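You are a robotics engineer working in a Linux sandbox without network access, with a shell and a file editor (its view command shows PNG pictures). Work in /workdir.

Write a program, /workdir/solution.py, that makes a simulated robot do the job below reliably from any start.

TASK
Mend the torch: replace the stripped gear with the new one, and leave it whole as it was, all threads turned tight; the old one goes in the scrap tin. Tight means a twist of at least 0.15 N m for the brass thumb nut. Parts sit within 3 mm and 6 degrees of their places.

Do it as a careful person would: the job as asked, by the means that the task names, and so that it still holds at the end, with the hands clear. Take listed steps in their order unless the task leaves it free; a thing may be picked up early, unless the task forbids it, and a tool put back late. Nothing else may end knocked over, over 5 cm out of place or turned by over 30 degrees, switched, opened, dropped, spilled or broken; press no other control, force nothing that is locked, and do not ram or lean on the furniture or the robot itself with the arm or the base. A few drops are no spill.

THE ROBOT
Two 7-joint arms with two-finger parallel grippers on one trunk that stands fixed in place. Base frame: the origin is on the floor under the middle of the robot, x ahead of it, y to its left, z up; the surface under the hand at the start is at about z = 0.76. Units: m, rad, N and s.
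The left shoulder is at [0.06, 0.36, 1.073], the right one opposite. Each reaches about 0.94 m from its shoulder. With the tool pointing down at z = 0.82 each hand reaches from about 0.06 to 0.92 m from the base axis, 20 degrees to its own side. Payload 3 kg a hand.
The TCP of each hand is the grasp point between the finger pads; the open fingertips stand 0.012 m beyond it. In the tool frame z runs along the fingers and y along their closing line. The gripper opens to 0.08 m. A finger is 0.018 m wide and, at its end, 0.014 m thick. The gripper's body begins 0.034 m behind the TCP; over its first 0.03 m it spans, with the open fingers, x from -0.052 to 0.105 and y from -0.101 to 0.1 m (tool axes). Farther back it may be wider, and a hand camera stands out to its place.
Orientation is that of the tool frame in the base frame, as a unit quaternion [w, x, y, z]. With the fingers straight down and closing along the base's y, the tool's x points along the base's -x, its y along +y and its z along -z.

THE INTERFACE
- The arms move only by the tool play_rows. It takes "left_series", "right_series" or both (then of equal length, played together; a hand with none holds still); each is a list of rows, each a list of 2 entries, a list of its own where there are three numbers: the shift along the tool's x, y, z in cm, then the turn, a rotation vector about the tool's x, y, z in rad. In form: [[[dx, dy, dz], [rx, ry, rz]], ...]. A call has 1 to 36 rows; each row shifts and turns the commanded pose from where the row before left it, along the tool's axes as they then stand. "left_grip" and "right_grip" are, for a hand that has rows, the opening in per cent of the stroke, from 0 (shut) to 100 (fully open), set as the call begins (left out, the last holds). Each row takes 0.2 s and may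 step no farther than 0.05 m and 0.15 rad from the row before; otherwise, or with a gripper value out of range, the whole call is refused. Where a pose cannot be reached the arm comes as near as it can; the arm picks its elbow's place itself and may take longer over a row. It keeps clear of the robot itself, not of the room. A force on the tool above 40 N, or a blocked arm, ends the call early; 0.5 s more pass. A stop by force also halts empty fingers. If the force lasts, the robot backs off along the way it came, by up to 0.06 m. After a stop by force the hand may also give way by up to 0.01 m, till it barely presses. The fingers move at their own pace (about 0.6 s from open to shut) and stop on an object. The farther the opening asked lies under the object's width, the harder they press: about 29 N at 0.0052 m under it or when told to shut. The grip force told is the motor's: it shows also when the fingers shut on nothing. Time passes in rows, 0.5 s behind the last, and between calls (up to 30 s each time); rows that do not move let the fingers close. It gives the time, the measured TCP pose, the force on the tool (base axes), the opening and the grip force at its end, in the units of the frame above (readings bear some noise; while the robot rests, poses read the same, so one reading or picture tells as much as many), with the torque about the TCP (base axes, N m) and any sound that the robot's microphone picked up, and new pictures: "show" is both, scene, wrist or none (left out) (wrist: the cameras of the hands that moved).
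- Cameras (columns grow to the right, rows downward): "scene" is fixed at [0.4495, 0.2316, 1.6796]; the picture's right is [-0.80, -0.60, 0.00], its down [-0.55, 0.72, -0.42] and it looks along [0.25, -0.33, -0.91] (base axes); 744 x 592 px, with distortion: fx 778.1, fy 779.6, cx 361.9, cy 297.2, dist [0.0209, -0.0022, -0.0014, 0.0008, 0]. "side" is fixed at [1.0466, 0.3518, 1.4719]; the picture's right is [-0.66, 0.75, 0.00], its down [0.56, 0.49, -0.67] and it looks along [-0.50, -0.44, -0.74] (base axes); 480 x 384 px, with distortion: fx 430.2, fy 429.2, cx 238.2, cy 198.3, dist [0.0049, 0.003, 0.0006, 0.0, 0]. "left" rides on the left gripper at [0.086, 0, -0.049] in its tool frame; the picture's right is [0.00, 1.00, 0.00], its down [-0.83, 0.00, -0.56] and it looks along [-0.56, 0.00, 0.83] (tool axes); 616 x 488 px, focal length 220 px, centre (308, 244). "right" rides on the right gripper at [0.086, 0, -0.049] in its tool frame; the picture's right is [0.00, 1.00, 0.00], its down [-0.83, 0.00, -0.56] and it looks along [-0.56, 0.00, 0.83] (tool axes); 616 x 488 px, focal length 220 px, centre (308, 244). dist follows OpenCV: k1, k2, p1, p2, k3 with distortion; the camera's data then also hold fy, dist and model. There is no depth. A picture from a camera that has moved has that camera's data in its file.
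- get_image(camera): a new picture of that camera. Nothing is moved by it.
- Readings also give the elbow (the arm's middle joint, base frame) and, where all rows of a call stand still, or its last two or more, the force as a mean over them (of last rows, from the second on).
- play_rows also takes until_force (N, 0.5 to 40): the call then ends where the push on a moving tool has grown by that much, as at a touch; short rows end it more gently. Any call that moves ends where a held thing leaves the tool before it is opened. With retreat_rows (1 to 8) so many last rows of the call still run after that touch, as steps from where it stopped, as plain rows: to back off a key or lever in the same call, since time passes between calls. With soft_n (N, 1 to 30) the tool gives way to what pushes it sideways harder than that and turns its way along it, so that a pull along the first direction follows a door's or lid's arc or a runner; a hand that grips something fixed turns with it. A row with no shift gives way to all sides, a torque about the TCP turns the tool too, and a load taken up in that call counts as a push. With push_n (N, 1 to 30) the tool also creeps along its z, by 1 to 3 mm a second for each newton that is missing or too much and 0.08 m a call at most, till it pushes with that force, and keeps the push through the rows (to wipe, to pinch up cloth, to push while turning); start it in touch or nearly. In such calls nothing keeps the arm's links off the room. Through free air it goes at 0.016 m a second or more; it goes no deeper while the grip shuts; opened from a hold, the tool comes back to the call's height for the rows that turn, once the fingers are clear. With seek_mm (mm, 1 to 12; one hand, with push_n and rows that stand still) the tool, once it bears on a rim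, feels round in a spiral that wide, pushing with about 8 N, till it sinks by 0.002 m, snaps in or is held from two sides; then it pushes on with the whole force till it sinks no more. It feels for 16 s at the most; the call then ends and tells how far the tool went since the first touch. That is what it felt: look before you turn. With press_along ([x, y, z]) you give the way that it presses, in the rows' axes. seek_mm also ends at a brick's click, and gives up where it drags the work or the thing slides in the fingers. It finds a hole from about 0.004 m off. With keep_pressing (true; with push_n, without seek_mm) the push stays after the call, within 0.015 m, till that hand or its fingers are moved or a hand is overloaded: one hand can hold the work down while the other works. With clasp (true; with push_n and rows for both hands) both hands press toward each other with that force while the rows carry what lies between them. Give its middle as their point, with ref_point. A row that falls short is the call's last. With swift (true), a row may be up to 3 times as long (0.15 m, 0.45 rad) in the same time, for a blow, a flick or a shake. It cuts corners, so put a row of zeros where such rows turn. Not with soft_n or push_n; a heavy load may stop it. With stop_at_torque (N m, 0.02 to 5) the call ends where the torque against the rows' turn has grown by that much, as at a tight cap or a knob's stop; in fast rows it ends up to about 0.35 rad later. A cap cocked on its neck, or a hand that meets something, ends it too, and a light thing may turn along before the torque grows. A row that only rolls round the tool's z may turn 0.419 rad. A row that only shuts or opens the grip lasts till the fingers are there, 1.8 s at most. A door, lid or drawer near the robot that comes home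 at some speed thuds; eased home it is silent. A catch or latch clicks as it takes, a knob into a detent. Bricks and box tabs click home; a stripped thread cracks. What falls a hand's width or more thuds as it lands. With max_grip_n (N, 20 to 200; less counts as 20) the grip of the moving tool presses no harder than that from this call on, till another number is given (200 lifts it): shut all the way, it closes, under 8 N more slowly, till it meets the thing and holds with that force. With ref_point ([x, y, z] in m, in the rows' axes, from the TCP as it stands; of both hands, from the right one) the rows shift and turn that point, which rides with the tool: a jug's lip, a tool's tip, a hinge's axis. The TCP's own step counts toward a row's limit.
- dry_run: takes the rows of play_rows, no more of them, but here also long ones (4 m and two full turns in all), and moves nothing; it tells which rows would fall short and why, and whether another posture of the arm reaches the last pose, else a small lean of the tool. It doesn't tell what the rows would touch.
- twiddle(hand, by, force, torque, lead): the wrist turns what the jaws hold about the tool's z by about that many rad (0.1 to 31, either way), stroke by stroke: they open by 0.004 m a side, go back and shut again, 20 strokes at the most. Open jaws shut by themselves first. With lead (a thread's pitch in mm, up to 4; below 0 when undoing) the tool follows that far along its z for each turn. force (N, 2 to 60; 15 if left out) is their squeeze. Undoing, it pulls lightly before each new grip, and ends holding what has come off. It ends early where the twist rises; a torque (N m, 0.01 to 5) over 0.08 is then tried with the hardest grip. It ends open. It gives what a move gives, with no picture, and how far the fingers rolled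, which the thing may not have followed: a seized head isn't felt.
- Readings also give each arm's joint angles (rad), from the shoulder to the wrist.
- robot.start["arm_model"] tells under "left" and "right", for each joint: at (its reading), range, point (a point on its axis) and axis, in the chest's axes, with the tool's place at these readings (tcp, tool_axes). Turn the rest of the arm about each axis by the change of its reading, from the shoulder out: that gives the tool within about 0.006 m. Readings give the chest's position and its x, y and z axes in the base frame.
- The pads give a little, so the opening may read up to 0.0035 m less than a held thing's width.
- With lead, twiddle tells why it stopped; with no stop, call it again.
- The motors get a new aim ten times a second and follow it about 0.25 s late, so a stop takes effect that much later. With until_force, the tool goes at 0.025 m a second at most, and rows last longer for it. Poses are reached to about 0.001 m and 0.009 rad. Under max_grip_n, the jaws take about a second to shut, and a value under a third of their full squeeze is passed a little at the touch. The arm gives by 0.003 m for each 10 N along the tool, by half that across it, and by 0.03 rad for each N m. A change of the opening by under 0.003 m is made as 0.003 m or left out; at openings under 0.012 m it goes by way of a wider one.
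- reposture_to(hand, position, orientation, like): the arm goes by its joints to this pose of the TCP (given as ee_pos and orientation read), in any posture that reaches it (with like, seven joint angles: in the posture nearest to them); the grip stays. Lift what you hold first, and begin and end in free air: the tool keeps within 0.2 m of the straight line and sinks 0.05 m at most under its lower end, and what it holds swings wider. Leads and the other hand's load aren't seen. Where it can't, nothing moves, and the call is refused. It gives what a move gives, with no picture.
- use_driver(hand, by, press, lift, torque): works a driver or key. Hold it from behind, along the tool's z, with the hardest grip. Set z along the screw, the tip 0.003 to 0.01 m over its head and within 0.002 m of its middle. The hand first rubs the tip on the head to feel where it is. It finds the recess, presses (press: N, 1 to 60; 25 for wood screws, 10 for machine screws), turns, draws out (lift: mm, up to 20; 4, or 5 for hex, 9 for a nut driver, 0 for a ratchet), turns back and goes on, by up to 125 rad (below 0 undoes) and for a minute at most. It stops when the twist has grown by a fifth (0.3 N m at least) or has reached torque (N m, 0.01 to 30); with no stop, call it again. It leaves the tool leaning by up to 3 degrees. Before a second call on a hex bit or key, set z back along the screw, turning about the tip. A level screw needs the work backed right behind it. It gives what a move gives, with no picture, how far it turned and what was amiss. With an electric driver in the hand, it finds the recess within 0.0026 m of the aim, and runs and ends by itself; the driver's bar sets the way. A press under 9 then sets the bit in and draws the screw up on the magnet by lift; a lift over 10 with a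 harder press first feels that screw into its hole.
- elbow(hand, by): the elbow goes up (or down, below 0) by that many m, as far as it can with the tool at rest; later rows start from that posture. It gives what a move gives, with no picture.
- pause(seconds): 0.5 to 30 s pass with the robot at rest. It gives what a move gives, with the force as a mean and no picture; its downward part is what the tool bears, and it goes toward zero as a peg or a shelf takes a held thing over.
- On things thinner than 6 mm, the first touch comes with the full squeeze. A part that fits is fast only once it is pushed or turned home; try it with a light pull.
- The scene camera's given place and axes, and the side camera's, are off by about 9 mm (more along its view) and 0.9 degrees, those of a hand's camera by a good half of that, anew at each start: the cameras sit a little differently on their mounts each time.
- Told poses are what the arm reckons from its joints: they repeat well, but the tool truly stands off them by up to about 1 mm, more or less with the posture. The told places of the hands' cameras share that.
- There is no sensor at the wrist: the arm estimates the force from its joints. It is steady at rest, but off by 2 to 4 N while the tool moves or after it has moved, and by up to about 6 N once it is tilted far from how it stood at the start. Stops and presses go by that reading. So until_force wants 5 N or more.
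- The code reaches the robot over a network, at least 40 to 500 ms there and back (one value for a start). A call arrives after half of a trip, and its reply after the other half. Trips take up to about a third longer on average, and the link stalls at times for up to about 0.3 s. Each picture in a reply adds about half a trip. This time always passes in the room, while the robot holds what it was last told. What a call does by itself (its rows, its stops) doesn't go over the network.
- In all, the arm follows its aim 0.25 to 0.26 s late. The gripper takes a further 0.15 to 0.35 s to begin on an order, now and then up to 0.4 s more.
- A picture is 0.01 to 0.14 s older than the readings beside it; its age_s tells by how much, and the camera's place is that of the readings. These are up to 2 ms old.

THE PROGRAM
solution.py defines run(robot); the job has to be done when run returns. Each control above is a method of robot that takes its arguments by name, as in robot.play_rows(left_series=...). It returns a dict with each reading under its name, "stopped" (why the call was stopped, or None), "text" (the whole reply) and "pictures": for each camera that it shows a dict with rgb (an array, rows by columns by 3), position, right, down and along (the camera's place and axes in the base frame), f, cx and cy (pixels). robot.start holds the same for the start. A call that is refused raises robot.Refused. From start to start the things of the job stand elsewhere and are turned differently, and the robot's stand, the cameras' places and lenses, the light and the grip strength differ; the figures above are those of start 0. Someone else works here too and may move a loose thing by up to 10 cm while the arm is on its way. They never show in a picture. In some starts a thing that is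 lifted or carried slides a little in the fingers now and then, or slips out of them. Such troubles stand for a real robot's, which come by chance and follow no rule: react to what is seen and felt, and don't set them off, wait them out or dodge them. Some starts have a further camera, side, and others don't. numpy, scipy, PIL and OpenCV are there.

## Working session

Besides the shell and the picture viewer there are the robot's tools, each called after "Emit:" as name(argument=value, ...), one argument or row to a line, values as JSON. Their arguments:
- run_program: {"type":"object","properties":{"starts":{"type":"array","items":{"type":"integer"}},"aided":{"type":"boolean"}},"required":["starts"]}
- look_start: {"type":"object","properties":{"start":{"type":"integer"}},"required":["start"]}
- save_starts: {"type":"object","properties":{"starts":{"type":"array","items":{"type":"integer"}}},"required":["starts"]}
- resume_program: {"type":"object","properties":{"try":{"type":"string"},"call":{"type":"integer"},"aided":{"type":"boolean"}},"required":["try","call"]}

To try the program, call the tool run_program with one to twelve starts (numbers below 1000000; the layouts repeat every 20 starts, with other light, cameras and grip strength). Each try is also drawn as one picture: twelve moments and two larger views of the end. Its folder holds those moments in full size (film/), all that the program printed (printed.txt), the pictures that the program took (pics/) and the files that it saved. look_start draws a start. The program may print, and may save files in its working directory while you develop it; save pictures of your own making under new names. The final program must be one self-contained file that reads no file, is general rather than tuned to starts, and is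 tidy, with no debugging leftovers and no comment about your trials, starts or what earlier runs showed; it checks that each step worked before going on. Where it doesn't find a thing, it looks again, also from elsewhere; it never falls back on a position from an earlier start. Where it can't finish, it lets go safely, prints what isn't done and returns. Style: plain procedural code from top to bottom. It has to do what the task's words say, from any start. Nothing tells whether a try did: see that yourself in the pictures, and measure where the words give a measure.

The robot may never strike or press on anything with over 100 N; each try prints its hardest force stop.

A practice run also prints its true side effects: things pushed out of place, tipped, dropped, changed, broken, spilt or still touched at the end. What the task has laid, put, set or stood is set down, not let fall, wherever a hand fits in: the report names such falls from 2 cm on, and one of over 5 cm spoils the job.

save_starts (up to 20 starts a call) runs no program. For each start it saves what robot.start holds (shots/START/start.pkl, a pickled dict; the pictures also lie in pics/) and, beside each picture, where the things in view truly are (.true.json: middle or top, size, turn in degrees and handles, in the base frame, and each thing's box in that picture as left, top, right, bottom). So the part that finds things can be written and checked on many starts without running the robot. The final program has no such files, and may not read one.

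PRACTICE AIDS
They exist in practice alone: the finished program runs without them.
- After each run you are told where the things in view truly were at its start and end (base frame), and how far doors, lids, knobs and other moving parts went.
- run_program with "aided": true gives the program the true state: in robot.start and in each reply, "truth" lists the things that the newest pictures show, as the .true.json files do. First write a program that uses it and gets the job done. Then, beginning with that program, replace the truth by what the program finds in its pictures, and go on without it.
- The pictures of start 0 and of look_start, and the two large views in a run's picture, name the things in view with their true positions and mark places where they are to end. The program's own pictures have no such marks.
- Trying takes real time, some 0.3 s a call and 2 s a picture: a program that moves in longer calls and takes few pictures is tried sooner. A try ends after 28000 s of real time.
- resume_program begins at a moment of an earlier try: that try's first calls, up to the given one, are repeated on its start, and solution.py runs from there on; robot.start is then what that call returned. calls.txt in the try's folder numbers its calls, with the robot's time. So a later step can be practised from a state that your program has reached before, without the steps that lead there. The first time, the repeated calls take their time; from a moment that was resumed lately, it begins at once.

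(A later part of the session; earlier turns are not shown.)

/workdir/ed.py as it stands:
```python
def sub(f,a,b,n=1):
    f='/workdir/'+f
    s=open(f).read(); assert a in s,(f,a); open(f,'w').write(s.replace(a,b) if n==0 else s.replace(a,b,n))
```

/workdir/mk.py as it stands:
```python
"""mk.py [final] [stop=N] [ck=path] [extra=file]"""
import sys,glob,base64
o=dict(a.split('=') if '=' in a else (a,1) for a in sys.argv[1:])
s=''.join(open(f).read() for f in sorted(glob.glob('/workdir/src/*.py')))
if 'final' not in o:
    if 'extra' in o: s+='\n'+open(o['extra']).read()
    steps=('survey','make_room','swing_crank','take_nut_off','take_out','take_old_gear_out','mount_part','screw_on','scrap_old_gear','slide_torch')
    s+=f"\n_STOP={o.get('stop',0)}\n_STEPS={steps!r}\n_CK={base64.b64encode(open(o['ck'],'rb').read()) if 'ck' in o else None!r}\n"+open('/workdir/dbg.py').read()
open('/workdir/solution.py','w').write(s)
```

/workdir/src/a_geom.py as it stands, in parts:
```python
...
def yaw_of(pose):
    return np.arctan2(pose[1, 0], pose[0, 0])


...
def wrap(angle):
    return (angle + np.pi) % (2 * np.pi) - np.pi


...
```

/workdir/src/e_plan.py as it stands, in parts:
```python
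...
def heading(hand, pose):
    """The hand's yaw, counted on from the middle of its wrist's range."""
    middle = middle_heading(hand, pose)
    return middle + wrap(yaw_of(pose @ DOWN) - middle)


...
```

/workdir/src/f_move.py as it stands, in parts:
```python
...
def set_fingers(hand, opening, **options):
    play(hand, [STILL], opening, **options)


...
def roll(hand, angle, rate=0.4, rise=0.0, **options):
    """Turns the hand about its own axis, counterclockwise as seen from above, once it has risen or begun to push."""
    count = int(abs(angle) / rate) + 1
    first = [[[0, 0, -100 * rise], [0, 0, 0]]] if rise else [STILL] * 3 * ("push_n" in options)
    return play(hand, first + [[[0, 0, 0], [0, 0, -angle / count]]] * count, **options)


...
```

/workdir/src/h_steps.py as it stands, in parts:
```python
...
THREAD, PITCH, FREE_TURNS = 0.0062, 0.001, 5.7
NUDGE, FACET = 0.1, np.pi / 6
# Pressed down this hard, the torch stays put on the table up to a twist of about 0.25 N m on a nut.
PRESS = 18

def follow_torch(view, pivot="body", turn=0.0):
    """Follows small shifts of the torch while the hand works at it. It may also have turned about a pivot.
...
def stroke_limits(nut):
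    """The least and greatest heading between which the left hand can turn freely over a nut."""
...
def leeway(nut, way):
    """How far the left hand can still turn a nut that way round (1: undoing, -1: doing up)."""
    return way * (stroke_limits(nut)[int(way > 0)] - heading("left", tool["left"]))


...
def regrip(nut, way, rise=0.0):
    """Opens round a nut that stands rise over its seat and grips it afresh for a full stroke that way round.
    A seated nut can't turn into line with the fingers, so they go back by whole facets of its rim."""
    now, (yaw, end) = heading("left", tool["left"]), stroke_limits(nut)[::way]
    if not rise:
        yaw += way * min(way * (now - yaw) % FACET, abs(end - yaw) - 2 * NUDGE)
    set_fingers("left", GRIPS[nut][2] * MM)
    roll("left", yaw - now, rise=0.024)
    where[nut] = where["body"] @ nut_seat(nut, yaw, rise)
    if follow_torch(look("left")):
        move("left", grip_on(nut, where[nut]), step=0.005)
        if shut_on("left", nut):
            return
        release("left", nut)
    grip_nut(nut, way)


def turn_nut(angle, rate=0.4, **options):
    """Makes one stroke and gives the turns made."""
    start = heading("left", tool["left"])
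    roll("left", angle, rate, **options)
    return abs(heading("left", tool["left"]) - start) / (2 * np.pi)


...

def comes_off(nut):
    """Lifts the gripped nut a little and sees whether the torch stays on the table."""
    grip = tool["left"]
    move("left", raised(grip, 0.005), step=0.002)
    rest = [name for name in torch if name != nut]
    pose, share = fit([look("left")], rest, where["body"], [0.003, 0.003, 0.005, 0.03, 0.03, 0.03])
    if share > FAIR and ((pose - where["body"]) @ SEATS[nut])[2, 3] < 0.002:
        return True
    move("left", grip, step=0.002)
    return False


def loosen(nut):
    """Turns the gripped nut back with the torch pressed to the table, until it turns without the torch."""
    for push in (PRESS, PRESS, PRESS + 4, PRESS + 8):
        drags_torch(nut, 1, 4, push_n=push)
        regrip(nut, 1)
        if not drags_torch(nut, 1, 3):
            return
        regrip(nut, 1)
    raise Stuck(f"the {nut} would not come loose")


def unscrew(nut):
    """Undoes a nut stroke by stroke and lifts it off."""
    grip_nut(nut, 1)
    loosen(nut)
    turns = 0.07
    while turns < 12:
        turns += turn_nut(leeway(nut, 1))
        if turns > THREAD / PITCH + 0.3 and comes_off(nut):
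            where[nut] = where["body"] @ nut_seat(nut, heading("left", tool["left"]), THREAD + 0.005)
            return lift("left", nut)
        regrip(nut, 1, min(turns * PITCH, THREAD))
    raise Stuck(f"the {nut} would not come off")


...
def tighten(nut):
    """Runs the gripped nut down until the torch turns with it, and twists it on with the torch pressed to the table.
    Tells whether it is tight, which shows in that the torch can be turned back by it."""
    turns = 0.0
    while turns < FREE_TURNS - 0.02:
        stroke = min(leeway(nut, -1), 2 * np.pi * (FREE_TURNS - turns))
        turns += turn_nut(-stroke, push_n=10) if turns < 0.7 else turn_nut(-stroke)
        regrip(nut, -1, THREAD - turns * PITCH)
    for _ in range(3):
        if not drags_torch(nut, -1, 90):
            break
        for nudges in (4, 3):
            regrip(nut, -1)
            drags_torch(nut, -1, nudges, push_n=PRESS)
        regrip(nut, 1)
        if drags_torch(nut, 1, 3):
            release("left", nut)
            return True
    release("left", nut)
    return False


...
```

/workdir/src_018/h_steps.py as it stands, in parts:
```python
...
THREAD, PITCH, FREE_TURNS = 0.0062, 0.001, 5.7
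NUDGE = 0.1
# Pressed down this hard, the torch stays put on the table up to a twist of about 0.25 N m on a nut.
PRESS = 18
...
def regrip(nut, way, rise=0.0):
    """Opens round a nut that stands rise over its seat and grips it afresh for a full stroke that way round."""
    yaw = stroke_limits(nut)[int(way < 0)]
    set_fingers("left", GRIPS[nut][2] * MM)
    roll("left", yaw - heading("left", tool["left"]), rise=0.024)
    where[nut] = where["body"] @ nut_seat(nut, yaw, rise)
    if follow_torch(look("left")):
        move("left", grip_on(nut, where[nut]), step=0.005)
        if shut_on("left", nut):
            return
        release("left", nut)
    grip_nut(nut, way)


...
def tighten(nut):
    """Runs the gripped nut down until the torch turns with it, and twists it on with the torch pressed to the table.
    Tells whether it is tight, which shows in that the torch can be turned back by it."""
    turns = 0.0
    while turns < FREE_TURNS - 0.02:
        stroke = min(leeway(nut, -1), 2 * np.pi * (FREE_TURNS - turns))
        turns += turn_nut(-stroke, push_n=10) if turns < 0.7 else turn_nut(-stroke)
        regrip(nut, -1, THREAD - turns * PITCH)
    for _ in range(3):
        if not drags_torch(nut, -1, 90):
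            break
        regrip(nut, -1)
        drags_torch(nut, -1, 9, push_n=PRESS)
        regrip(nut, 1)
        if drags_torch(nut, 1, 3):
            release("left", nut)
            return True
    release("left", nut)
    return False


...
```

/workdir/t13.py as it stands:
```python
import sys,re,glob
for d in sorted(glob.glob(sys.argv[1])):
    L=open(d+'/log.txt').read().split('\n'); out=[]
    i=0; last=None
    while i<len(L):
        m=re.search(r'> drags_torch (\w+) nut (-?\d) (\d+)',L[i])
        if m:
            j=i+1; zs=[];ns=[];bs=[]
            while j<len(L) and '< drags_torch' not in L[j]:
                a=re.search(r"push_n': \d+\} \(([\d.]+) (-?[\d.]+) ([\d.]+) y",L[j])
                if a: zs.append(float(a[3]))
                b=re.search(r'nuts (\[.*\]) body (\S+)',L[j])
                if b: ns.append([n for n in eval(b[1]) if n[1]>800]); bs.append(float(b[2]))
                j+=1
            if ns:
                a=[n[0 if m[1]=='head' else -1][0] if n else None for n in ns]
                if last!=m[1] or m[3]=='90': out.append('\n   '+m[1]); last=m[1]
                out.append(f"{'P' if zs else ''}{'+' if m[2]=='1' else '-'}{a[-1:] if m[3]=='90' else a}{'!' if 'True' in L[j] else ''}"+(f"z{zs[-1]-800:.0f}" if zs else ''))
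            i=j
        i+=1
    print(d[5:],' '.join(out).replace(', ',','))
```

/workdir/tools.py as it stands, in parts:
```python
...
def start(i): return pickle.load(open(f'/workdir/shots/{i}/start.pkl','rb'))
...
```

Emit:
resume_program(
  try="023_start52",
  call=145,
  aided=true,
)

```text
start 52: the program ran to its end; ended at 417 s after 65 calls; force stops 0; side effects: wt nut0 is still touched; picture: runs/025_start52/film.png
truly, at the start (base frame, m): torch body middle [0.694, 0.121, 0.792], turned -108.0 degrees; new gear middle [0.764, -0.094, 0.769], turned 109.0 degrees; torch cover middle [0.686, 0.096, 0.798], turned -108.0 degrees; brass thumb nut middle [0.704, 0.152, 0.818], turned -108.0 degrees; brass thumb nut middle [0.661, 0.02, 0.818], turned -108.0 degrees; torch crank middle [0.673, 0.056, 0.842], turned -108.0 degrees; scrap top [0.679, -0.135, 0.764], turned 102.0 degrees; scrap tin middle [0.679, -0.135, 0.771], turned 102.0 degrees
truly, at the end (base frame, m): torch body middle [0.69, 0.126, 0.792], turned -112.0 degrees; new gear middle [0.629, -0.05, 0.769], turned 171.0 degrees; big black gear middle [0.67, 0.077, 0.808], turned -18.0 degrees; torch cover middle [0.679, 0.101, 0.798], turned -112.0 degrees; brass thumb nut middle [0.703, 0.156, 0.818], turned -170.0 degrees; brass thumb nut middle [0.612, -0.11, 0.767], turned 58.0 degrees; torch crank middle [0.685, 0.072, 0.842], turned -18.0 degrees; scrap top [0.679, -0.135, 0.764], turned 102.0 degrees; leaflet middle [0.879, 0.014, 0.905], turned -92.0 degrees; dial middle [0.92, 0.32, 0.808], turned to 0.0 degrees (shut 0.0, open 355.0); kitchen timer middle [0.92, 0.32, 0.777], turned -110.0 degrees; scrap tin middle [0.679, -0.135, 0.771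], turned 102.0 degrees; butter dish lid middle [1.06, 0.17, 0.804], turned 100.0 degrees; butter dish middle [1.06, 0.17, 0.768], turned 100.0 degrees; marmalade jar middle [1.03, -0.05, 0.822], turned -90.0 degrees
truly, parts that move: dial turns from 0 (shut) to 355 (open) degrees: 0 at the start, 0 to 0 on the way, 0 at the end
(18, -107, 0.0232)
(16, -107, 0.0232) (14, -107, 0.0232) (12, -107, 0.0232) (10, -107, 0.0232) (8, -107, 0.0232) (6, -107, 0.0232) (4, -107, 0.0232) (2, -107, 0.0232) (1, -108, 0.0232) (0, -109, 0.0232) (-59, -107, 0.0232)
9 (-58, -112, 0.0232)
```

```bash
cd /workdir
cat > solution.py <<'E'
import numpy as np
S=[[0,0,0],[0,0,0]]
def run(robot):
    def look():
        r=robot.play_rows(left_series=[S],show='wrist')
        t=[o['yaw'] for o in r['truth'] if 'thumb' in o['name'] and o['centre'][2]>.8]+[o['yaw'] for o in r['truth'] if 'body' in o['name']]
        return int((t[0]-t[1]+180)%360-180),int(t[1])
    def turn(a,rate,**k):
        n=int(abs(a)/rate)+1
        r=robot.play_rows(left_series=[S]*3*bool(k)+[[[0,0,0],[0,0,-a/n]]]*n,**k)
        if r['stopped']: print('STOP',r['stopped'][:100])
    turn(.4,.41); print(look())
    turn(-.56,.41); print(look()); turn(.56,.41); print(look())
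    for rate,N in ((.41,60),(.026,60)):
      for i in range(N):
        for way in (-1,1): turn(way*.56,rate)
        if i%3==2:
            l=look()
            if i%15==14 or l[0]<10: print(rate,i,l)
            if l[0]<10: return
E
```

```text
(no output)
```

Emit:
resume_program(
  try="023_start52",
  call=145,
  aided=true,
)

```text
start 52: the program ran to its end; ended at 550 s after 160 calls; force stops 0; side effects: wt nut0 is still touched; picture: runs/026_start52/film.png
truly, at the start (base frame, m): torch body middle [0.694, 0.121, 0.792], turned -108.0 degrees; new gear middle [0.764, -0.094, 0.769], turned 109.0 degrees; torch cover middle [0.686, 0.096, 0.798], turned -108.0 degrees; brass thumb nut middle [0.704, 0.152, 0.818], turned -108.0 degrees; brass thumb nut middle [0.661, 0.02, 0.818], turned -108.0 degrees; torch crank middle [0.673, 0.056, 0.842], turned -108.0 degrees; scrap top [0.679, -0.135, 0.764], turned 102.0 degrees; scrap tin middle [0.679, -0.135, 0.771], turned 102.0 degrees
truly, at the end (base frame, m): torch body middle [0.703, 0.122, 0.792], turned -91.0 degrees; new gear middle [0.629, -0.05, 0.769], turned 171.0 degrees; big black gear middle [0.702, 0.069, 0.808], turned 3.0 degrees; torch cover middle [0.702, 0.095, 0.798], turned -91.0 degrees; brass thumb nut middle [0.703, 0.155, 0.818], turned -150.0 degrees; brass thumb nut middle [0.612, -0.11, 0.767], turned 58.0 degrees; torch crank middle [0.717, 0.07, 0.842], turned 3.0 degrees; scrap top [0.679, -0.135, 0.764], turned 102.0 degrees; leaflet middle [0.879, 0.014, 0.905], turned -92.0 degrees; dial middle [0.92, 0.32, 0.808], turned to 0.0 degrees (shut 0.0, open 355.0); kitchen timer middle [0.92, 0.32, 0.777], turned -110.0 degrees; scrap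 tin middle [0.679, -0.135, 0.771], turned 102.0 degrees; butter dish lid middle [1.06, 0.17, 0.804], turned 100.0 degrees; butter dish middle [1.06, 0.17, 0.768], turned 100.0 degrees; marmalade jar middle [1.03, -0.05, 0.822], turned -90.0 degrees
truly, parts that move: dial turns from 0 (shut) to 355 (open) degrees: 0 at the start, 0 to 0 on the way, 0 at the end
(29, -107)
(0, -109)
(30, -108)
0.41 14 (35, -112)
0.41 29 (32, -109)
0.41 44 (38, -115)
0.41 59 (36, -113)
0.026 5 (-59, -91)
```

```bash
cd /workdir && grep -m1 -B3 "> drags_torch tail nut 1 4" runs/023_start55/log.txt | cut -c1-150; cat > solution.py <<'E'
import numpy as np
S=[[0,0,0],[0,0,0]]
def run(robot):
    R={'r':robot.start}; z0=robot.start['left_ee_pos'][2]; y0=robot.start['left_ee_pos'][1]
    def play(rows,**k):
        R['r']=robot.play_rows(left_series=rows,**k)
        if R['r']['stopped']: print('STOP',R['r']['stopped'][:100])
        return R['r']
    def look():
        r=play([S],show='wrist')
        t=[o['yaw'] for o in r['truth'] if 'thumb' in o['name'] and abs(o['centre'][1]-y0)<.03]+[o['yaw'] for o in r['truth'] if 'body' in o['name']]
        return int((t[0]-t[1]+180)%360-180),int(t[1]),round(r['left_ee_pos'][2]*1e3-800,1),round(r['left_grip_width']*1e3,1),round(r['left_ft_force'][2])
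    def turn(a,P=0):
        n=int(abs(a)/.41)+1
        play([S]*4*bool(P)+[[[0,0,0],[0,0,-a/n]]]*n,**({'push_n':P} if P else {}))
    def regrip():
        play([S],left_grip=40); play([[[0,0,-2],[0,0,0]]]+[S])
        play([[[0,0,100*(R['r']['left_ee_pos'][2]-z0)/2],[0,0,0]]]*2+[S]); play([S],left_grip=0,max_grip_n=36)
    def ladder():
        a=look(); print(' undo from',a)
        for P in (0,3,6,9,12,15,18):
            turn(.12,P); b=look(); print('   P',P,b)
            if b[0]-a[0]>4: break
            if P: regrip()
            turn(-.12)
        turn(.4,18); regrip(); print(' loose',look())
    ladder()
    for P in (6,18):
        for i in range(8):
            a=look(); turn(-.15); b=look()
            if a[1]-b[1]>3: break
        print('seated',b,'press',P)
        for i in range(6):
            turn(-.1,P); a,b=b,look(); print('   ',b)
            if a[1]-b[1]>3: break
        regrip(); ladder()
E
```

```text
      #56 [137] l n=8  {'until_force': 7} (755.7 51.2 827.5 y158.2) F=[-0.2, 0.8, 0.2] Tz=0.2 w=0.0322 g=0.1  
      #57 [138] l n=1 0 {'max_grip_n': 36} (755.9 51.4 827.8 y158.2) F=[-0.3, 0.9, 0.1] Tz=0.16 w=0.0231 g=39.2  
    < grasp True 18s
    > drags_torch tail nut 1 4
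```

Emit:
resume_program(
  try="023_start55",
  call=57,
  aided=true,
)

```text
start 55: the program ran to its end; ended at 324 s after 152 calls; force stops 0; side effects: wt nut1 is still touched; picture: runs/027_start55/film.png
truly, at the start (base frame, m): torch body middle [0.791, 0.158, 0.792], turned -95.0 degrees; new gear middle [0.704, 0.106, 0.769], turned 151.0 degrees; torch cover middle [0.789, 0.131, 0.798], turned -95.0 degrees; brass thumb nut middle [0.794, 0.19, 0.818], turned -95.0 degrees; brass thumb nut middle [0.782, 0.052, 0.818], turned -95.0 degrees; torch crank middle [0.785, 0.089, 0.842], turned -95.0 degrees; scrap top [0.842, -0.078, 0.764], turned 18.0 degrees; scrap tin middle [0.842, -0.078, 0.771], turned 18.0 degrees; pepper mill middle [1.07, -0.1, 0.85], turned 90.0 degrees
truly, at the end (base frame, m): torch body middle [0.796, 0.147, 0.792], turned -110.0 degrees; new gear middle [0.677, 0.099, 0.769], turned 152.0 degrees; big black gear middle [0.779, 0.097, 0.808], turned -16.0 degrees; torch cover middle [0.787, 0.122, 0.798], turned -110.0 degrees; brass thumb nut middle [0.807, 0.178, 0.818], turned -110.0 degrees; brass thumb nut middle [0.761, 0.047, 0.818], turned -132.0 degrees; torch crank middle [0.794, 0.092, 0.842], turned -16.0 degrees; scrap top [0.842, -0.078, 0.764], turned 18.0 degrees; scrap tin middle [0.842, -0.078, 0.771], turned 18.0 degrees; leaflet middle [0.975, 0.197, 0.905], turned -92.0 degrees; marmalade jar middle [1.08, 0.1, 0.822], turned -90.0 degrees; salt shaker middle [1.09, -0.02, 0.804], turned 90.0 degrees; pepper mill middle [1.07, -0.1, 0.85], turned 90.0 degrees; butter dish lid middle [1.11, 0.32, 0.804], turned 100.0 degrees; butter dish middle [1.11, 0.32, 0.768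], turned 100.0 degrees
truly, parts that move: dial turns from 0 (shut) to 355 (open) degrees: 0 at the start, 0 to 0 on the way, 0 at the end
 undo from (0, -95, 27.7, 23.1, 0)
   P 0 (7, -95, 27.7, 23.1, 0)
 loose (31, -95, 27.6, 23.1, 0)
seated (-5, -102, 27.7, 23.1, 0) press 6
    (-7, -105, 27.6, 23.1, 6)
    (-10, -106, 27.5, 23.1, 5)
    (-10, -112, 27.4, 23.1, 8)
 undo from (-10, -112, 28.0, 23.1, 0)
   P 0 (-10, -106, 27.9, 23.1, 1)
   P 3 (-10, -107, 27.9, 23.1, 2)
   P 6 (-9, -109, 27.7, 23.1, 4)
   P 9 (-4, -114, 27.1, 23.1, 7)
 loose (19, -114, 27.6, 23.1, 0)
seated (-21, -122, 27.8, 23.4, -1) press 18
    (-21, -122, 27.7, 23.4, 18)
    (-21, -122, 27.7, 23.4, 18)
    (-21, -122, 27.8, 23.4, 18)
    (-21, -122, 27.8, 23.4, 18)
    (-21, -122, 27.7, 23.4, 18)
    (-21, -122, 27.7, 23.4, 18)
 undo from (-21, -122, 28.1, 23.4, 0)
   P 0 (-21, -120, 28.0, 23.1, 0)
   P 3 (-22, -120, 27.9, 23.1, 4)
   P 6 (-22, -121, 27.6, 23.1, 5)
   P 9 (-22, -122, 27.8, 23.1, 8)
   P 12 (-22, -122, 27.0, 23.1, 10)
   P 15 (-22, -123, 26.8, 23.1, 12)
   P 18 (-22, -123, 27.1, 23.1, 14)
 loose (-22, -110, 27.9, 23.1, 0)
```

```bash
cd /workdir && export OMP_NUM_THREADS=1
cat > e1.py <<'E'
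from ed import sub
H='src/h_steps.py'
sub(H,"NUDGE, FACET = 0.1, np.pi / 6\n","NUDGE = 0.1\n")
sub(H,'''# Pressed down this hard, the torch stays put on the table up to a twist of about 0.25 N m on a nut.
PRESS = 18''','''# Pressed down this hard, the torch stays put on the table up to a twist of about 0.25 N m on a nut.
PRESS = 15''')
sub(H,'''    """Opens round a nut that stands rise over its seat and grips it afresh for a full stroke that way round.
    A seated nut can't turn into line with the fingers, so they go back by whole facets of its rim."""
    now, (yaw, end) = heading("left", tool["left"]), stroke_limits(nut)[::way]
    if not rise:
        yaw += way * min(way * (now - yaw) % FACET, abs(end - yaw) - 2 * NUDGE)
    set_fingers("left", GRIPS[nut][2] * MM)
    roll("left", yaw - now, rise=0.024)
''','''    """Opens round a nut that stands rise over its seat and grips it afresh for a full stroke that way round."""
    yaw = stroke_limits(nut)[int(way < 0)]
    set_fingers("left", GRIPS[nut][2] * MM)
    roll("left", yaw - heading("left", tool["left"]), rise=0.024)
''')
s=open(H).read(); a=s.index('def turn_nut('); b=s.index('def comes_off(')
s=s[:a]+'''def turn_nut(angle, **options):
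    """Makes one stroke and gives the turns made."""
    start = heading("left", tool["left"])
    roll("left", angle, **options)
    return abs(heading("left", tool["left"]) - start) / (2 * np.pi)


def drags_torch(nut, way, nudges, **options):
    """Turns the gripped nut in small steps and tells whether the torch comes along."""
    start = yaw_of(where["body"])
    for _ in range(nudges):
        if leeway(nut, way) < NUDGE:
            regrip(nut, way)
        roll("left", way * NUDGE, **options)
        if not follow_torch(look("left"), nut, way * NUDGE):
            regrip(nut, way)
        if way * wrap(yaw_of(where["body"]) - start) > 0.6 * NUDGE:
            return True
    return False


'''+s[b:]
open(H,'w').write(s)
sub(H,'''    """Turns the gripped nut back with the torch pressed to the table, until it turns without the torch."""
    for push in (PRESS, PRESS, PRESS + 4, PRESS + 8):
        drags_torch(nut, 1, 4, push_n=push)
        regrip(nut, 1)
        if not drags_torch(nut, 1, 3):
''','''    """Turns the gripped nut briskly off its seat, with the torch pressed to the table, until it turns on its own."""
    for push in (PRESS - 7, PRESS, PRESS + 7):
        roll("left", min(0.78, leeway(nut, 1)), push_n=push)
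        regrip(nut, 1)
        if not drags_torch(nut, 1, 4):
''')
sub(H,"    turns = 0.07\n","    turns = 0.17\n")
sub(H,'''        for nudges in (4, 3):
            regrip(nut, -1)
            drags_torch(nut, -1, nudges, push_n=PRESS)
        regrip(nut, 1)
        if drags_torch(nut, 1, 3):
''','''        drags_torch(nut, -1, 9, push_n=PRESS)
        regrip(nut, -1)
        drags_torch(nut, -1, 7, push_n=PRESS)
        regrip(nut, 1)
        if drags_torch(nut, 1, 5):
''')
E
python3 e1.py; grep -n "turn_nut(\|nudge(" src/*.py; python3 mock.py 3 | cut -c1-200; python3 mk.py
```

```text
src/h_steps.py:111:def turn_nut(angle, **options):
src/h_steps.py:161:        turns += turn_nut(leeway(nut, 1))
src/h_steps.py:225:        turns += turn_nut(-stroke, push_n=10) if turns < 0.7 else turn_nut(-stroke)
3 shift[0. 0.]-0deg 22 4.6 l:tail nut(0.639,-0.041,120)7 4.6 l:head nut(0.564,0.339,90)7 l:cover(0.639,0.419,-90)10 l:bridge(0.594,-0.001,-150)8 TIN l 16 Done. 
     gap 4 crank grasp:left:cover; reach 7 set_down:left:tail nut; calls 320 looks 107 rows 2048 top 0.092 16s
```

Emit:
run_program(
  starts=[52,60,61,62,63,64,65,66,67,68,69,70],
  aided=true,
)

```text
start 52: the program ran to its end; ended at 1208 s after 634 calls; force stops 0; side effects: none; picture: runs/028_start52/film.png
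truly, at the start (base frame, m): torch body middle [0.694, 0.121, 0.792], turned -108.0 degrees; new gear middle [0.764, -0.094, 0.769], turned 109.0 degrees; torch cover middle [0.686, 0.096, 0.798], turned -108.0 degrees; brass thumb nut middle [0.704, 0.152, 0.818], turned -108.0 degrees; brass thumb nut middle [0.661, 0.02, 0.818], turned -108.0 degrees; torch crank middle [0.673, 0.056, 0.842], turned -108.0 degrees; scrap top [0.679, -0.135, 0.764], turned 102.0 degrees; scrap tin middle [0.679, -0.135, 0.771], turned 102.0 degrees
truly, at the end (base frame, m): torch body middle [0.695, 0.121, 0.792], turned -106.0 degrees; new gear middle [0.691, 0.104, 0.781], turned 6.0 degrees; torch cover middle [0.688, 0.094, 0.798], turned -106.0 degrees; brass thumb nut middle [0.705, 0.152, 0.818], turned -98.0 degrees; brass thumb nut middle [0.666, 0.019, 0.818], turned -46.0 degrees; torch crank middle [0.676, 0.055, 0.842], turned -106.0 degrees; stripped gear middle [0.676, -0.132, 0.773], turned -45.0 degrees; scrap top [0.679, -0.135, 0.764], turned 102.0 degrees
truly, parts that move: dial turns from 0 (shut) to 355 (open) degrees: 0 at the start, 0 to 0 on the way, 0 at the end
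Done.

start 60: the program ran to its end; ended at 1184 s after 662 calls; force stops 0; side effects: none; picture: runs/028_start60/film.png
truly, at the start (base frame, m): torch body middle [0.712, 0.036, 0.792], turned -77.0 degrees; new gear middle [0.607, 0.0, 0.769], turned -3.0 degrees; torch cover middle [0.719, 0.01, 0.798], turned -77.0 degrees; brass thumb nut middle [0.705, 0.068, 0.818], turned -77.0 degrees; brass thumb nut middle [0.737, -0.068, 0.818], turned -77.0 degrees; torch crank middle [0.728, -0.031, 0.842], turned -77.0 degrees; scrap top [0.673, -0.212, 0.764], turned -117.0 degrees; leaflet middle [0.883, 0.05, 0.905], turned -93.0 degrees; scrap tin middle [0.673, -0.212, 0.771], turned -117.0 degrees; dial middle [0.92, 0.37, 0.808], turned to 0.0 degrees (shut 0.0, open 355.0); kitchen timer middle [0.92, 0.37, 0.777], turned -110.0 degrees
truly, at the end (base frame, m): torch body middle [0.712, 0.036, 0.792], turned -77.0 degrees; new gear middle [0.715, 0.018, 0.781], turned -100.0 degrees; torch cover middle [0.718, 0.009, 0.798], turned -77.0 degrees; brass thumb nut middle [0.705, 0.067, 0.818], turned -96.0 degrees; brass thumb nut middle [0.735, -0.068, 0.818], turned -96.0 degrees; torch crank middle [0.726, -0.032, 0.842], turned -77.0 degrees; stripped gear middle [0.669, -0.209, 0.773], turned -83.0 degrees; scrap top [0.673, -0.213, 0.764], turned -117.0 degrees; scrap tin middle [0.673, -0.213, 0.771], turned -117.0 degrees
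truly, parts that move: dial turns from 0 (shut) to 355 (open) degrees: 0 at the start, 0 to 0 on the way, 0 at the end
Done.

start 61: the program ran to its end; ended at 793 s after 372 calls; force stops 0; side effects: none; picture: runs/028_start61/film.png
truly, at the start (base frame, m): torch body middle [0.812, 0.136, 0.792], turned -92.0 degrees; new gear middle [0.822, -0.119, 0.769], turned -92.0 degrees; torch cover middle [0.811, 0.109, 0.798], turned -92.0 degrees; brass thumb nut middle [0.813, 0.169, 0.818], turned -92.0 degrees; brass thumb nut middle [0.808, 0.03, 0.818], turned -92.0 degrees; torch crank middle [0.809, 0.068, 0.842], turned -92.0 degrees; scrap top [0.926, -0.14, 0.764], turned 49.0 degrees
truly, at the end (base frame, m): torch body middle [0.802, 0.152, 0.792], turned -96.0 degrees; new gear middle [0.8, 0.135, 0.781], turned -126.0 degrees; torch cover middle [0.799, 0.124, 0.798], turned -96.0 degrees; brass thumb nut middle [0.859, 0.412, 0.767], turned 68.0 degrees; brass thumb nut middle [0.785, 0.356, 0.767], turned -39.0 degrees; torch crank middle [0.811, 0.099, 0.842], turned -1.0 degrees; stripped gear middle [0.833, 0.447, 0.769], turned -124.0 degrees; scrap top [0.926, -0.14, 0.764], turned 49.0 degrees
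truly, parts that move: dial turns from 0 (shut) to 355 (open) degrees: 0 at the start, 0 to 0 on the way, 0 at the end
Not done: the head nut lies where no hand can get at it

start 62: the program ran to its end; ended at 518 s after 252 calls; force stops 0; side effects: none; picture: runs/028_start62/film.png
truly, at the start (base frame, m): torch body middle [0.648, 0.189, 0.792], turned -119.0 degrees; new gear middle [0.723, 0.025, 0.769], turned -107.0 degrees; torch cover middle [0.635, 0.165, 0.798], turned -119.0 degrees; brass thumb nut middle [0.664, 0.218, 0.818], turned -119.0 degrees; brass thumb nut middle [0.597, 0.095, 0.818], turned -119.0 degrees; torch crank middle [0.615, 0.128, 0.842], turned -119.0 degrees; scrap top [0.683, -0.077, 0.764], turned -73.0 degrees; scrap tin middle [0.683, -0.077, 0.771], turned -73.0 degrees; leaflet middle [0.831, 0.187, 0.905], turned -89.0 degrees
truly, at the end (base frame, m): torch body middle [0.648, 0.18, 0.792], turned -104.0 degrees; small white gear middle [0.651, 0.191, 0.781], turned -104.0 degrees; new gear middle [0.644, 0.163, 0.781], turned 146.0 degrees; blue gear bridge middle [0.735, 0.054, 0.767], turned 2.0 degrees; torch cover middle [0.655, 0.359, 0.786], turned 180.0 degrees; brass thumb nut middle [0.654, 0.44, 0.767], turned 114.0 degrees; brass thumb nut middle [0.594, -0.001, 0.767], turned 142.0 degrees; torch crank middle [0.63, 0.343, 0.826], turned -84.0 degrees; stripped gear middle [0.678, -0.074, 0.773], turned -14.0 degrees; scrap top [0.683, -0.077, 0.764], turned -73.0 degrees
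truly, parts that move: dial turns from 0 (shut) to 355 (open) degrees: 0 at the start, 0 to 0 on the way, 0 at the end
Not done: the bridge lies where no hand can get at it

start 63: the program ran to its end; ended at 1086 s after 626 calls; force stops 0; side effects: none; picture: runs/028_start63/film.png
truly, at the start (base frame, m): torch body middle [0.641, 0.174, 0.792], turned -102.0 degrees; new gear middle [0.686, 0.003, 0.769], turned -155.0 degrees; torch cover middle [0.635, 0.148, 0.798], turned -102.0 degrees; brass thumb nut middle [0.647, 0.206, 0.818], turned -102.0 degrees; brass thumb nut middle [0.619, 0.07, 0.818], turned -102.0 degrees; torch crank middle [0.627, 0.107, 0.842], turned -102.0 degrees; scrap top [0.684, -0.121, 0.764], turned -79.0 degrees; scrap tin middle [0.684, -0.121, 0.771], turned -79.0 degrees; leaflet middle [0.816, 0.108, 0.905], turned -88.0 degrees; dial middle [0.87, 0.47, 0.808], turned to 0.0 degrees (shut 0.0, open 355.0); kitchen timer middle [0.87, 0.47, 0.777], turned -110.0 degrees; pepper mill middle [0.97, -0.1, 0.85], turned 90.0 degrees; sugar bowl lid middle [0.98, -0.3, 0.836], turned 90.0 degrees
truly, at the end (base frame, m): torch body middle [0.643, 0.175, 0.792], turned -99.0 degrees; new gear middle [0.641, 0.158, 0.781], turned 106.0 degrees; torch cover middle [0.639, 0.148, 0.798], turned -99.0 degrees; brass thumb nut middle [0.648, 0.207, 0.818], turned -133.0 degrees; brass thumb nut middle [0.626, 0.07, 0.818], turned -95.0 degrees; torch crank middle [0.632, 0.107, 0.842], turned -100.0 degrees; stripped gear middle [0.679, -0.117, 0.773], turned -20.0 degrees; scrap top [0.684, -0.121, 0.764], turned -79.0 degrees
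truly, parts that move: dial turns from 0 (shut) to 355 (open) degrees: 0 at the start, 0 to 0 on the way, 0 at the end
Done.

start 64: the program ran to its end; ended at 1165 s after 677 calls; force stops 0; side effects: none; picture: runs/028_start64/film.png
truly, at the start (base frame, m): torch body middle [0.673, 0.082, 0.792], turned -93.0 degrees; new gear middle [0.669, -0.134, 0.769], turned -86.0 degrees; torch cover middle [0.671, 0.055, 0.798], turned -93.0 degrees; brass thumb nut middle [0.674, 0.114, 0.818], turned -93.0 degrees; brass thumb nut middle [0.667, -0.025, 0.818], turned -93.0 degrees; torch crank middle [0.669, 0.013, 0.842], turned -93.0 degrees; scrap top [0.679, -0.259, 0.764], turned -159.0 degrees; scrap tin middle [0.679, -0.259, 0.771], turned -159.0 degrees; leaflet middle [0.81, 0.053, 0.905], turned -90.0 degrees
truly, at the end (base frame, m): torch body middle [0.672, 0.082, 0.792], turned -94.0 degrees; new gear middle [0.671, 0.065, 0.781], turned -43.0 degrees; torch cover middle [0.67, 0.055, 0.798], turned -94.0 degrees; brass thumb nut middle [0.674, 0.114, 0.818], turned -129.0 degrees; brass thumb nut middle [0.665, -0.024, 0.818], turned 110.0 degrees; torch crank middle [0.668, 0.013, 0.842], turned -93.0 degrees; stripped gear middle [0.673, -0.26, 0.773], turned -116.0 degrees; scrap top [0.679, -0.259, 0.764], turned -159.0 degrees; scrap tin middle [0.679, -0.259, 0.771], turned -159.0 degrees
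truly, parts that move: dial turns from 0 (shut) to 355 (open) degrees: 0 at the start, 0 to 0 on the way, 0 at the end; table spoon drawer slides from 0 (shut) to 160 (open) mm: 0 at the start, 0 to 0 on the way, 0 at the end
Done.

start 65: the program ran to its end; ended at 1125 s after 631 calls; force stops 0; side effects: none; picture: runs/028_start65/film.png
truly, at the start (base frame, m): torch body middle [0.653, 0.167, 0.792], turned -69.0 degrees; new gear middle [0.594, -0.044, 0.769], turned -79.0 degrees; torch cover middle [0.662, 0.142, 0.798], turned -69.0 degrees; brass thumb nut middle [0.641, 0.197, 0.818], turned -69.0 degrees; brass thumb nut middle [0.691, 0.068, 0.818], turned -69.0 degrees; torch crank middle [0.678, 0.103, 0.842], turned -69.0 degrees; scrap top [0.728, -0.044, 0.764], turned -128.0 degrees; leaflet middle [0.819, 0.24, 0.905], turned -90.0 degrees; dial middle [0.87, 0.52, 0.808], turned to 0.0 degrees (shut 0.0, open 355.0); scrap tin middle [0.728, -0.044, 0.771], turned -128.0 degrees; kitchen timer middle [0.87, 0.52, 0.777], turned -110.0 degrees
truly, at the end (base frame, m): torch body middle [0.652, 0.167, 0.792], turned -69.0 degrees; new gear middle [0.657, 0.151, 0.781], turned -93.0 degrees; big black gear middle [0.671, 0.117, 0.808], turned -69.0 degrees; torch cover middle [0.662, 0.141, 0.798], turned -69.0 degrees; brass thumb nut middle [0.64, 0.197, 0.818], turned -88.0 degrees; brass thumb nut middle [0.689, 0.067, 0.818], turned -78.0 degrees; torch crank middle [0.677, 0.103, 0.842], turned -69.0 degrees; stripped gear middle [0.723, -0.042, 0.773], turned 75.0 degrees; scrap top [0.728, -0.043, 0.764], turned -128.0 degrees; leaflet middle [0.819, 0.24, 0.905], turned -90.0 degrees
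truly, parts that move: dial turns from 0 (shut) to 355 (open) degrees: 0 at the start, 0 to 0 on the way, 0 at the end
Done.

start 66: the program ran to its end; ended at 1145 s after 604 calls; force stops 0; side effects: none; picture: runs/028_start66/film.png
truly, at the start (base frame, m): torch body middle [0.703, 0.248, 0.792], turned -103.0 degrees; new gear middle [0.657, -0.023, 0.769], turned 133.0 degrees; torch cover middle [0.697, 0.222, 0.798], turned -103.0 degrees; brass thumb nut middle [0.711, 0.28, 0.818], turned -103.0 degrees; brass thumb nut middle [0.679, 0.144, 0.818], turned -103.0 degrees; torch crank middle [0.688, 0.181, 0.842], turned -103.0 degrees; scrap top [0.656, -0.154, 0.764], turned -121.0 degrees; scrap tin middle [0.656, -0.154, 0.771], turned -121.0 degrees; leaflet middle [0.889, 0.045, 0.905], turned -93.0 degrees
truly, at the end (base frame, m): torch body middle [0.703, 0.248, 0.792], turned -104.0 degrees; new gear middle [0.699, 0.231, 0.781], turned 74.0 degrees; torch cover middle [0.696, 0.222, 0.798], turned -104.0 degrees; brass thumb nut middle [0.711, 0.28, 0.818], turned 125.0 degrees; brass thumb nut middle [0.677, 0.145, 0.818], turned 149.0 degrees; torch crank middle [0.687, 0.181, 0.842], turned -104.0 degrees; stripped gear middle [0.658, -0.154, 0.773], turned -45.0 degrees; scrap top [0.656, -0.154, 0.764], turned -121.0 degrees; scrap tin middle [0.656, -0.154, 0.771], turned -121.0 degrees
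truly, parts that move: dial turns from 0 (shut) to 355 (open) degrees: 0 at the start, 0 to 0 on the way, 0 at the end
Done.

start 67: the program ran to its end; ended at 1094 s after 626 calls; force stops 0; side effects: none; picture: runs/028_start67/film.png
truly, at the start (base frame, m): torch body middle [0.66, 0.315, 0.792], turned -107.0 degrees; new gear middle [0.623, -0.073, 0.769], turned 69.0 degrees; torch cover middle [0.652, 0.29, 0.798], turned -107.0 degrees; brass thumb nut middle [0.669, 0.346, 0.818], turned -107.0 degrees; brass thumb nut middle [0.628, 0.214, 0.818], turned -107.0 degrees; torch crank middle [0.639, 0.25, 0.842], turned -107.0 degrees; scrap top [0.636, 0.107, 0.764], turned 85.0 degrees; scrap tin middle [0.636, 0.107, 0.771], turned 85.0 degrees; leaflet middle [0.827, 0.19, 0.905], turned -90.0 degrees; pepper mill middle [0.97, -0.1, 0.85], turned 90.0 degrees; marmalade jar middle [0.98, 0.1, 0.822], turned -90.0 degrees; salt shaker middle [0.99, -0.02, 0.804], turned 90.0 degrees; dial middle [0.87, 0.47, 0.808], turned to 0.0 degrees (shut 0.0, open 355.0)
truly, at the end (base frame, m): torch body middle [0.661, 0.316, 0.792], turned -104.0 degrees; new gear middle [0.657, 0.299, 0.781], turned 9.0 degrees; torch cover middle [0.656, 0.289, 0.798], turned -104.0 degrees; brass thumb nut middle [0.67, 0.347, 0.818], turned -110.0 degrees; brass thumb nut middle [0.635, 0.212, 0.818], turned -54.0 degrees; torch crank middle [0.645, 0.249, 0.842], turned -105.0 degrees; stripped gear middle [0.626, 0.107, 0.773], turned -61.0 degrees; scrap top [0.633, 0.106, 0.764], turned 85.0 degrees
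truly, parts that move: dial turns from 0 (shut) to 355 (open) degrees: 0 at the start, 0 to 0 on the way, 0 at the end
Done.

start 68: the program ran to its end; ended at 1117 s after 622 calls; force stops 0; side effects: none; picture: runs/028_start68/film.png
truly, at the start (base frame, m): torch body middle [0.711, 0.318, 0.792], turned -87.0 degrees; new gear middle [0.671, 0.011, 0.769], turned -133.0 degrees; torch cover middle [0.712, 0.291, 0.798], turned -87.0 degrees; brass thumb nut middle [0.709, 0.351, 0.818], turned -87.0 degrees; brass thumb nut middle [0.716, 0.212, 0.818], turned -87.0 degrees; torch crank middle [0.715, 0.249, 0.842], turned -87.0 degrees; scrap top [0.746, -0.09, 0.764], turned 101.0 degrees; scrap tin middle [0.746, -0.09, 0.771], turned 101.0 degrees; leaflet middle [0.882, 0.191, 0.905], turned -90.0 degrees; dial middle [0.92, 0.47, 0.808], turned to 0.0 degrees (shut 0.0, open 355.0)
truly, at the end (base frame, m): torch body middle [0.702, 0.319, 0.792], turned -88.0 degrees; new gear middle [0.703, 0.301, 0.781], turned 69.0 degrees; torch cover middle [0.703, 0.292, 0.798], turned -89.0 degrees; brass thumb nut middle [0.701, 0.352, 0.818], turned -42.0 degrees; brass thumb nut middle [0.705, 0.213, 0.818], turned -122.0 degrees; torch crank middle [0.704, 0.25, 0.842], turned -89.0 degrees; stripped gear middle [0.741, -0.091, 0.773], turned -46.0 degrees; scrap top [0.746, -0.09, 0.764], turned 101.0 degrees
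truly, parts that move: dial turns from 0 (shut) to 355 (open) degrees: 0 at the start, 0 to 0 on the way, 0 at the end
Done.

start 69: the program ran to its end; ended at 1357 s after 686 calls; force stops 0; side effects: none; picture: runs/028_start69/film.png
truly, at the start (base frame, m): torch body middle [0.771, 0.154, 0.792], turned -96.0 degrees; new gear middle [0.68, 0.056, 0.769], turned 138.0 degrees; torch cover middle [0.768, 0.127, 0.798], turned -96.0 degrees; brass thumb nut middle [0.775, 0.186, 0.818], turned -96.0 degrees; brass thumb nut middle [0.76, 0.048, 0.818], turned -96.0 degrees; torch crank middle [0.764, 0.085, 0.842], turned -96.0 degrees; scrap top [0.792, -0.049, 0.764], turned -104.0 degrees; scrap tin middle [0.792, -0.049, 0.771], turned -104.0 degrees
truly, at the end (base frame, m): torch body middle [0.771, 0.155, 0.792], turned -97.0 degrees; torch cover middle [0.768, 0.128, 0.798], turned -97.0 degrees; brass thumb nut middle [0.775, 0.188, 0.818], turned -96.0 degrees; brass thumb nut middle [0.758, 0.049, 0.818], turned -88.0 degrees; torch crank middle [0.763, 0.087, 0.842], turned -97.0 degrees; stripped gear middle [0.788, -0.052, 0.773], turned -153.0 degrees; scrap top [0.792, -0.049, 0.764], turned -104.0 degrees
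truly, parts that move: dial turns from 0 (shut) to 355 (open) degrees: 0 at the start, 0 to 0 on the way, 0 at the end
Done.

start 70: the program ran to its end; ended at 1031 s after 632 calls; force stops 0; side effects: none; picture: runs/028_start70/film.png
truly, at the start (base frame, m): torch body middle [0.643, 0.251, 0.792], turned -53.0 degrees; new gear middle [0.696, 0.083, 0.769], turned 149.0 degrees; torch cover middle [0.659, 0.23, 0.798], turned -53.0 degrees; brass thumb nut middle [0.624, 0.277, 0.818], turned -53.0 degrees; brass thumb nut middle [0.707, 0.166, 0.818], turned -53.0 degrees; torch crank middle [0.684, 0.196, 0.842], turned -53.0 degrees; scrap top [0.646, -0.179, 0.764], turned 0.0 degrees; scrap tin middle [0.646, -0.179, 0.771], turned 0.0 degrees; pepper mill middle [0.97, -0.15, 0.85], turned 90.0 degrees; leaflet middle [0.841, 0.115, 0.905], turned -92.0 degrees; salt shaker middle [0.99, -0.07, 0.804], turned 90.0 degrees; sugar bowl lid middle [0.98, -0.35, 0.836], turned 90.0 degrees; dial middle [0.87, 0.42, 0.808], turned to 0.0 degrees (shut 0.0, open 355.0); sugar bowl middle [0.98, -0.35, 0.792], turned 90.0 degrees; kitchen timer middle [0.87, 0.42, 0.777], turned -110.0 degrees
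truly, at the end (base frame, m): torch body middle [0.643, 0.252, 0.792], turned -53.0 degrees; new gear middle [0.653, 0.238, 0.781], turned 125.0 degrees; big black gear middle [0.674, 0.209, 0.808], turned -54.0 degrees; torch cover middle [0.658, 0.23, 0.798], turned -53.0 degrees; brass thumb nut middle [0.623, 0.278, 0.818], turned -111.0 degrees; brass thumb nut middle [0.706, 0.166, 0.818], turned -158.0 degrees; torch crank middle [0.684, 0.197, 0.842], turned -54.0 degrees; stripped gear middle [0.642, -0.175, 0.773], turned -45.0 degrees; scrap top [0.646, -0.179, 0.764], turned 0.0 degrees; scrap tin middle [0.646, -0.179, 0.771], turned 0.0 degrees
truly, parts that move: dial turns from 0 (shut) to 355 (open) degrees: 0 at the start, 0 to 0 on the way, 0 at the end
Done.
```

```bash
cd /workdir
python3 t13.py 'runs/028_*' | grep -v "^ *\(tail\|head\) +" | sed 's/+\[[0-9,]*\] *$//' | cut -c1-200; for s in 61 62; do echo; tail -45 runs/028_start$s/log.txt | grep -v "^ *#\|search \[view" | sed 's/^ *//; s/ tilt 0//' | cut -c1-150 | tail -22; done
```

```text
028_start52 
   head -[23]! P-[18,13,9,9]!z28 P-[9,9]!z27 +[9,9]! 
   tail -[71]! P-[72,72,69,66,64]!z25 P-[64,61,60]!z27 +[60]!
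028_start60 
   head -[357]! P-[353,348,344,342,341]!z28 P-[341]!z28 +[341,341,340]! 
   tail -[347]! P-[343,341]!z28 P-[341]!z29 +[341,341,341,341]!
028_start61 
028_start62 
028_start63 
   head -[341]! P-[337,332,328,326]!z27 P-[326]!z28 +[325,326,326]! 
   tail -[22]! P-[18,14,14]!z27 P-[14,14,14,13,9,5,4]z25 +[4,4,4,4]!
028_start64 
   head -[342]! P-[341,341,341,338,333,330,326,325]!z25 P-[325,325,325,324,324]!z25 +[324]! 
   tail -[213]! P-[210,206,204]!z27 P-[203]!z27 +[203,203,204]!
028_start65 
   head -[356]! P-[350,346,341,341]!z27 P-[341,341,341,341,341]!z25 +[341]! 
   tail -[0]! P-[358,353,351]!z27 P-[351,351,351]!z27 +[351]!
028_start66 
   head -[247]! P-[243,238,233,230,229]!z28 P-[228]!z29 +[229]! 
   tail -[264]! P-[261,256,254]!z28 P-[254,254]!z27 +[253]!
028_start67 
   head -[8]! P-[2,1,1,1,1,359,359]!z25 P-[359,359,0,356,354]!z25 +[355]! 
   tail -[62]! P-[60,56,55]!z28 P-[53,53,53,53,53,53,50]z25 +[50,50,50]!
028_start68 
   head -[63]! P-[61,61,61,60,56,51,51]!z25 P-[51,51,50,46,45]!z25 +[45]! 
   tail -[333]! P-[331,327,327]!z27 P-[327]!z28 +[327,327,326]!
028_start69 
   head -[60]! P-[54,49,43,37,32,26,20,15,9]z28 P-[9,9,9,6,1,0]!z25 +[1]! 
   tail -[18]! P-[15,15,15,15,15,13,9,9]!z25 P-[9,9,8,8,8]!z26 +[8]!
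028_start70 
   head -[319]! P-[319,319,316,311,308,304,303]!z25 P-[303,303,303,303]!z26 +[302]! 
   tail -[265]! P-[260,256,256]!z29 P-[255]!z28 +[255,255,256]!

fit@356 head nut q=0.13 (764.3 156.9 809.0 y72.9) d=[ 0.5  2.6 -2.1 46.7 43.5 -0.1] err [ -20.7 -199.1   49. ]  tilt 180
fit@356 head nut q=0.00 (766.6 215.6 760.0 y72.8) d=[ 0.  0.  0.  0.  0. -0.] err [ -18.4 -140.4    0. ]  tilt 180
fit@356 head nut q=0.00 (776.6 145.6 811.0 y72.8) d=[ 0.  0.  0.  0.  0. -0.] err [  -8.4 -210.4   51. ]  tilt 180
fit@356 head nut q=0.00 (776.6 225.6 760.0 y72.8) d=[-0.  0.  0.  0.  0. -0.] err [  -8.4 -130.4    0. ]  tilt 180
fit@356 head nut q=0.13 (850.3 149.2 804.6 y72.8) d=[  7.4 -12.   -6.4 137.9  -6.   -0.1] err [  65.3 -206.8   44.6]  tilt 180
fit@356 head nut q=0.00 (836.6 225.6 760.0 y72.8) d=[-0.  0.  0.  0.  0. -0.] err [  51.6 -130.4    0. ]  tilt 180
fit@356 head nut q=0.00 (846.6 155.6 760.0 y72.8) d=[ 0.  0.  0.  0.  0. -0.] err [  61.6 -200.4    0. ]  tilt 180
fit@356 head nut q=0.00 (846.6 215.6 760.0 y72.8) d=[ 0.  0.  0.  0.  0. -0.] err [  61.6 -140.4    0. ]  tilt 180
fit@356 head nut q=0.12 (766.5 144.3 807.8 y72.3) d=[  -1.3   -0.3   -3.2 -211.6   91.7    0.3] err [ -18.5 -211.7   47.8]  tilt 180
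fit@356 head nut q=0.00 (766.6 225.6 760.0 y72.8) d=[ 0.  0.  0.  0.  0. -0.] err [ -18.4 -130.4    0. ]  tilt 180
fit@356 head nut q=0.00 (846.6 145.6 760.0 y72.8) d=[-0.  0.  0.  0.  0. -0.] err [  61.6 -210.4    0. ]  tilt 180
fit@356 head nut q=0.00 (846.6 225.6 760.0 y72.8) d=[ 0.  0.  0.  0.  0. -0.] err [  61.6 -130.4    0. ]  tilt 180
< search [(927.0 196.6 760.0 y0.0), 0.5556] 4s
< search [(925.0 235.2 760.0 y-0.0), 0.6250] 4s
< search [(925.0 79.7 760.0 y-0.0), 0.7071] 4s
< search [(923.3 208.5 760.0 y0.0), 0.6364] 5s
< search [(924.0 68.4 760.0 y-0.0), 0.4537] 4s
< search [(927.3 178.0 760.0 y-0.0), 0.5556] 4s
< find False 73s
< insert False 85s
> pick head nut
> bring_near head nut (925.0 79.7 760.0 y-0.0)

fit@239 body q=0.76 (640.9 153.9 760.0 y-104.0) d=[ 0.1  0.3  0.4  1.3 -1.3  1. ] err [-0.6 -0.9 -0.1] -0.0
fit@239 new gear q=0.88 (643.5 162.3 791.6 y-103.9) d=[-0.  -0.  -0.3  0.   0.5  0. ] err [-0.5  0.3  0.6] 
look@242 held new gear err [-0.5 -0.3  0.1]  w=0.011
fit@242 new gear q=0.70 (643.5 162.7 771.3 y-103.9) d=[-0.  -0.  -0.8  0.  -1.3  0. ] err [-0.5 -0.3 -0.7] 
< insert True 23s
> find left body
fit@245 body q=0.80 (640.9 153.1 760.1 y-104.0) d=[ 0.8  0.2  0.1 -2.7 -3.8  0.5] err [-0.6 -0.7 -0. ] 0.0
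fit@245 body q=0.80 (640.9 153.1 760.1 y-104.0) d=[ 0.8  0.2  0.1 -2.7 -3.9  0.4] err [-0.6 -0.7 -0. ] 0.0
< find True 1s
fit@246 new gear q=0.93 (643.2 162.4 772.1 y-104.0) d=[-0.   0.   0.  -4.5 -0.5 -0. ] err [-0.8 -0.6  0.1] 
< mount_part None 40s
ck10 mount_part new gear call 246 t=502 real=814
> mount_part bridge
> pick bridge
> grasp left bridge
> find left bridge
fit@248 bridge q=0.00 (714.0 120.7 760.0 y0.0) d=[ 0.  0.  0.  0.  0. -0.] err [-21.   66.7   0. ] -2.0
fit@248 bridge q=0.06 (731.8 113.3 760.0 y4.0) d=[17.8 -7.4 -0.   0.   0.1 69.3] err [-3.2 59.3 -0. ] 2.0
< search [(736.0 52.4 759.4 y1.8), 1.0000] 0s
< find False 2s
< grasp False 6s
> bring_near bridge (736.0 52.4 759.4 y1.8)
```

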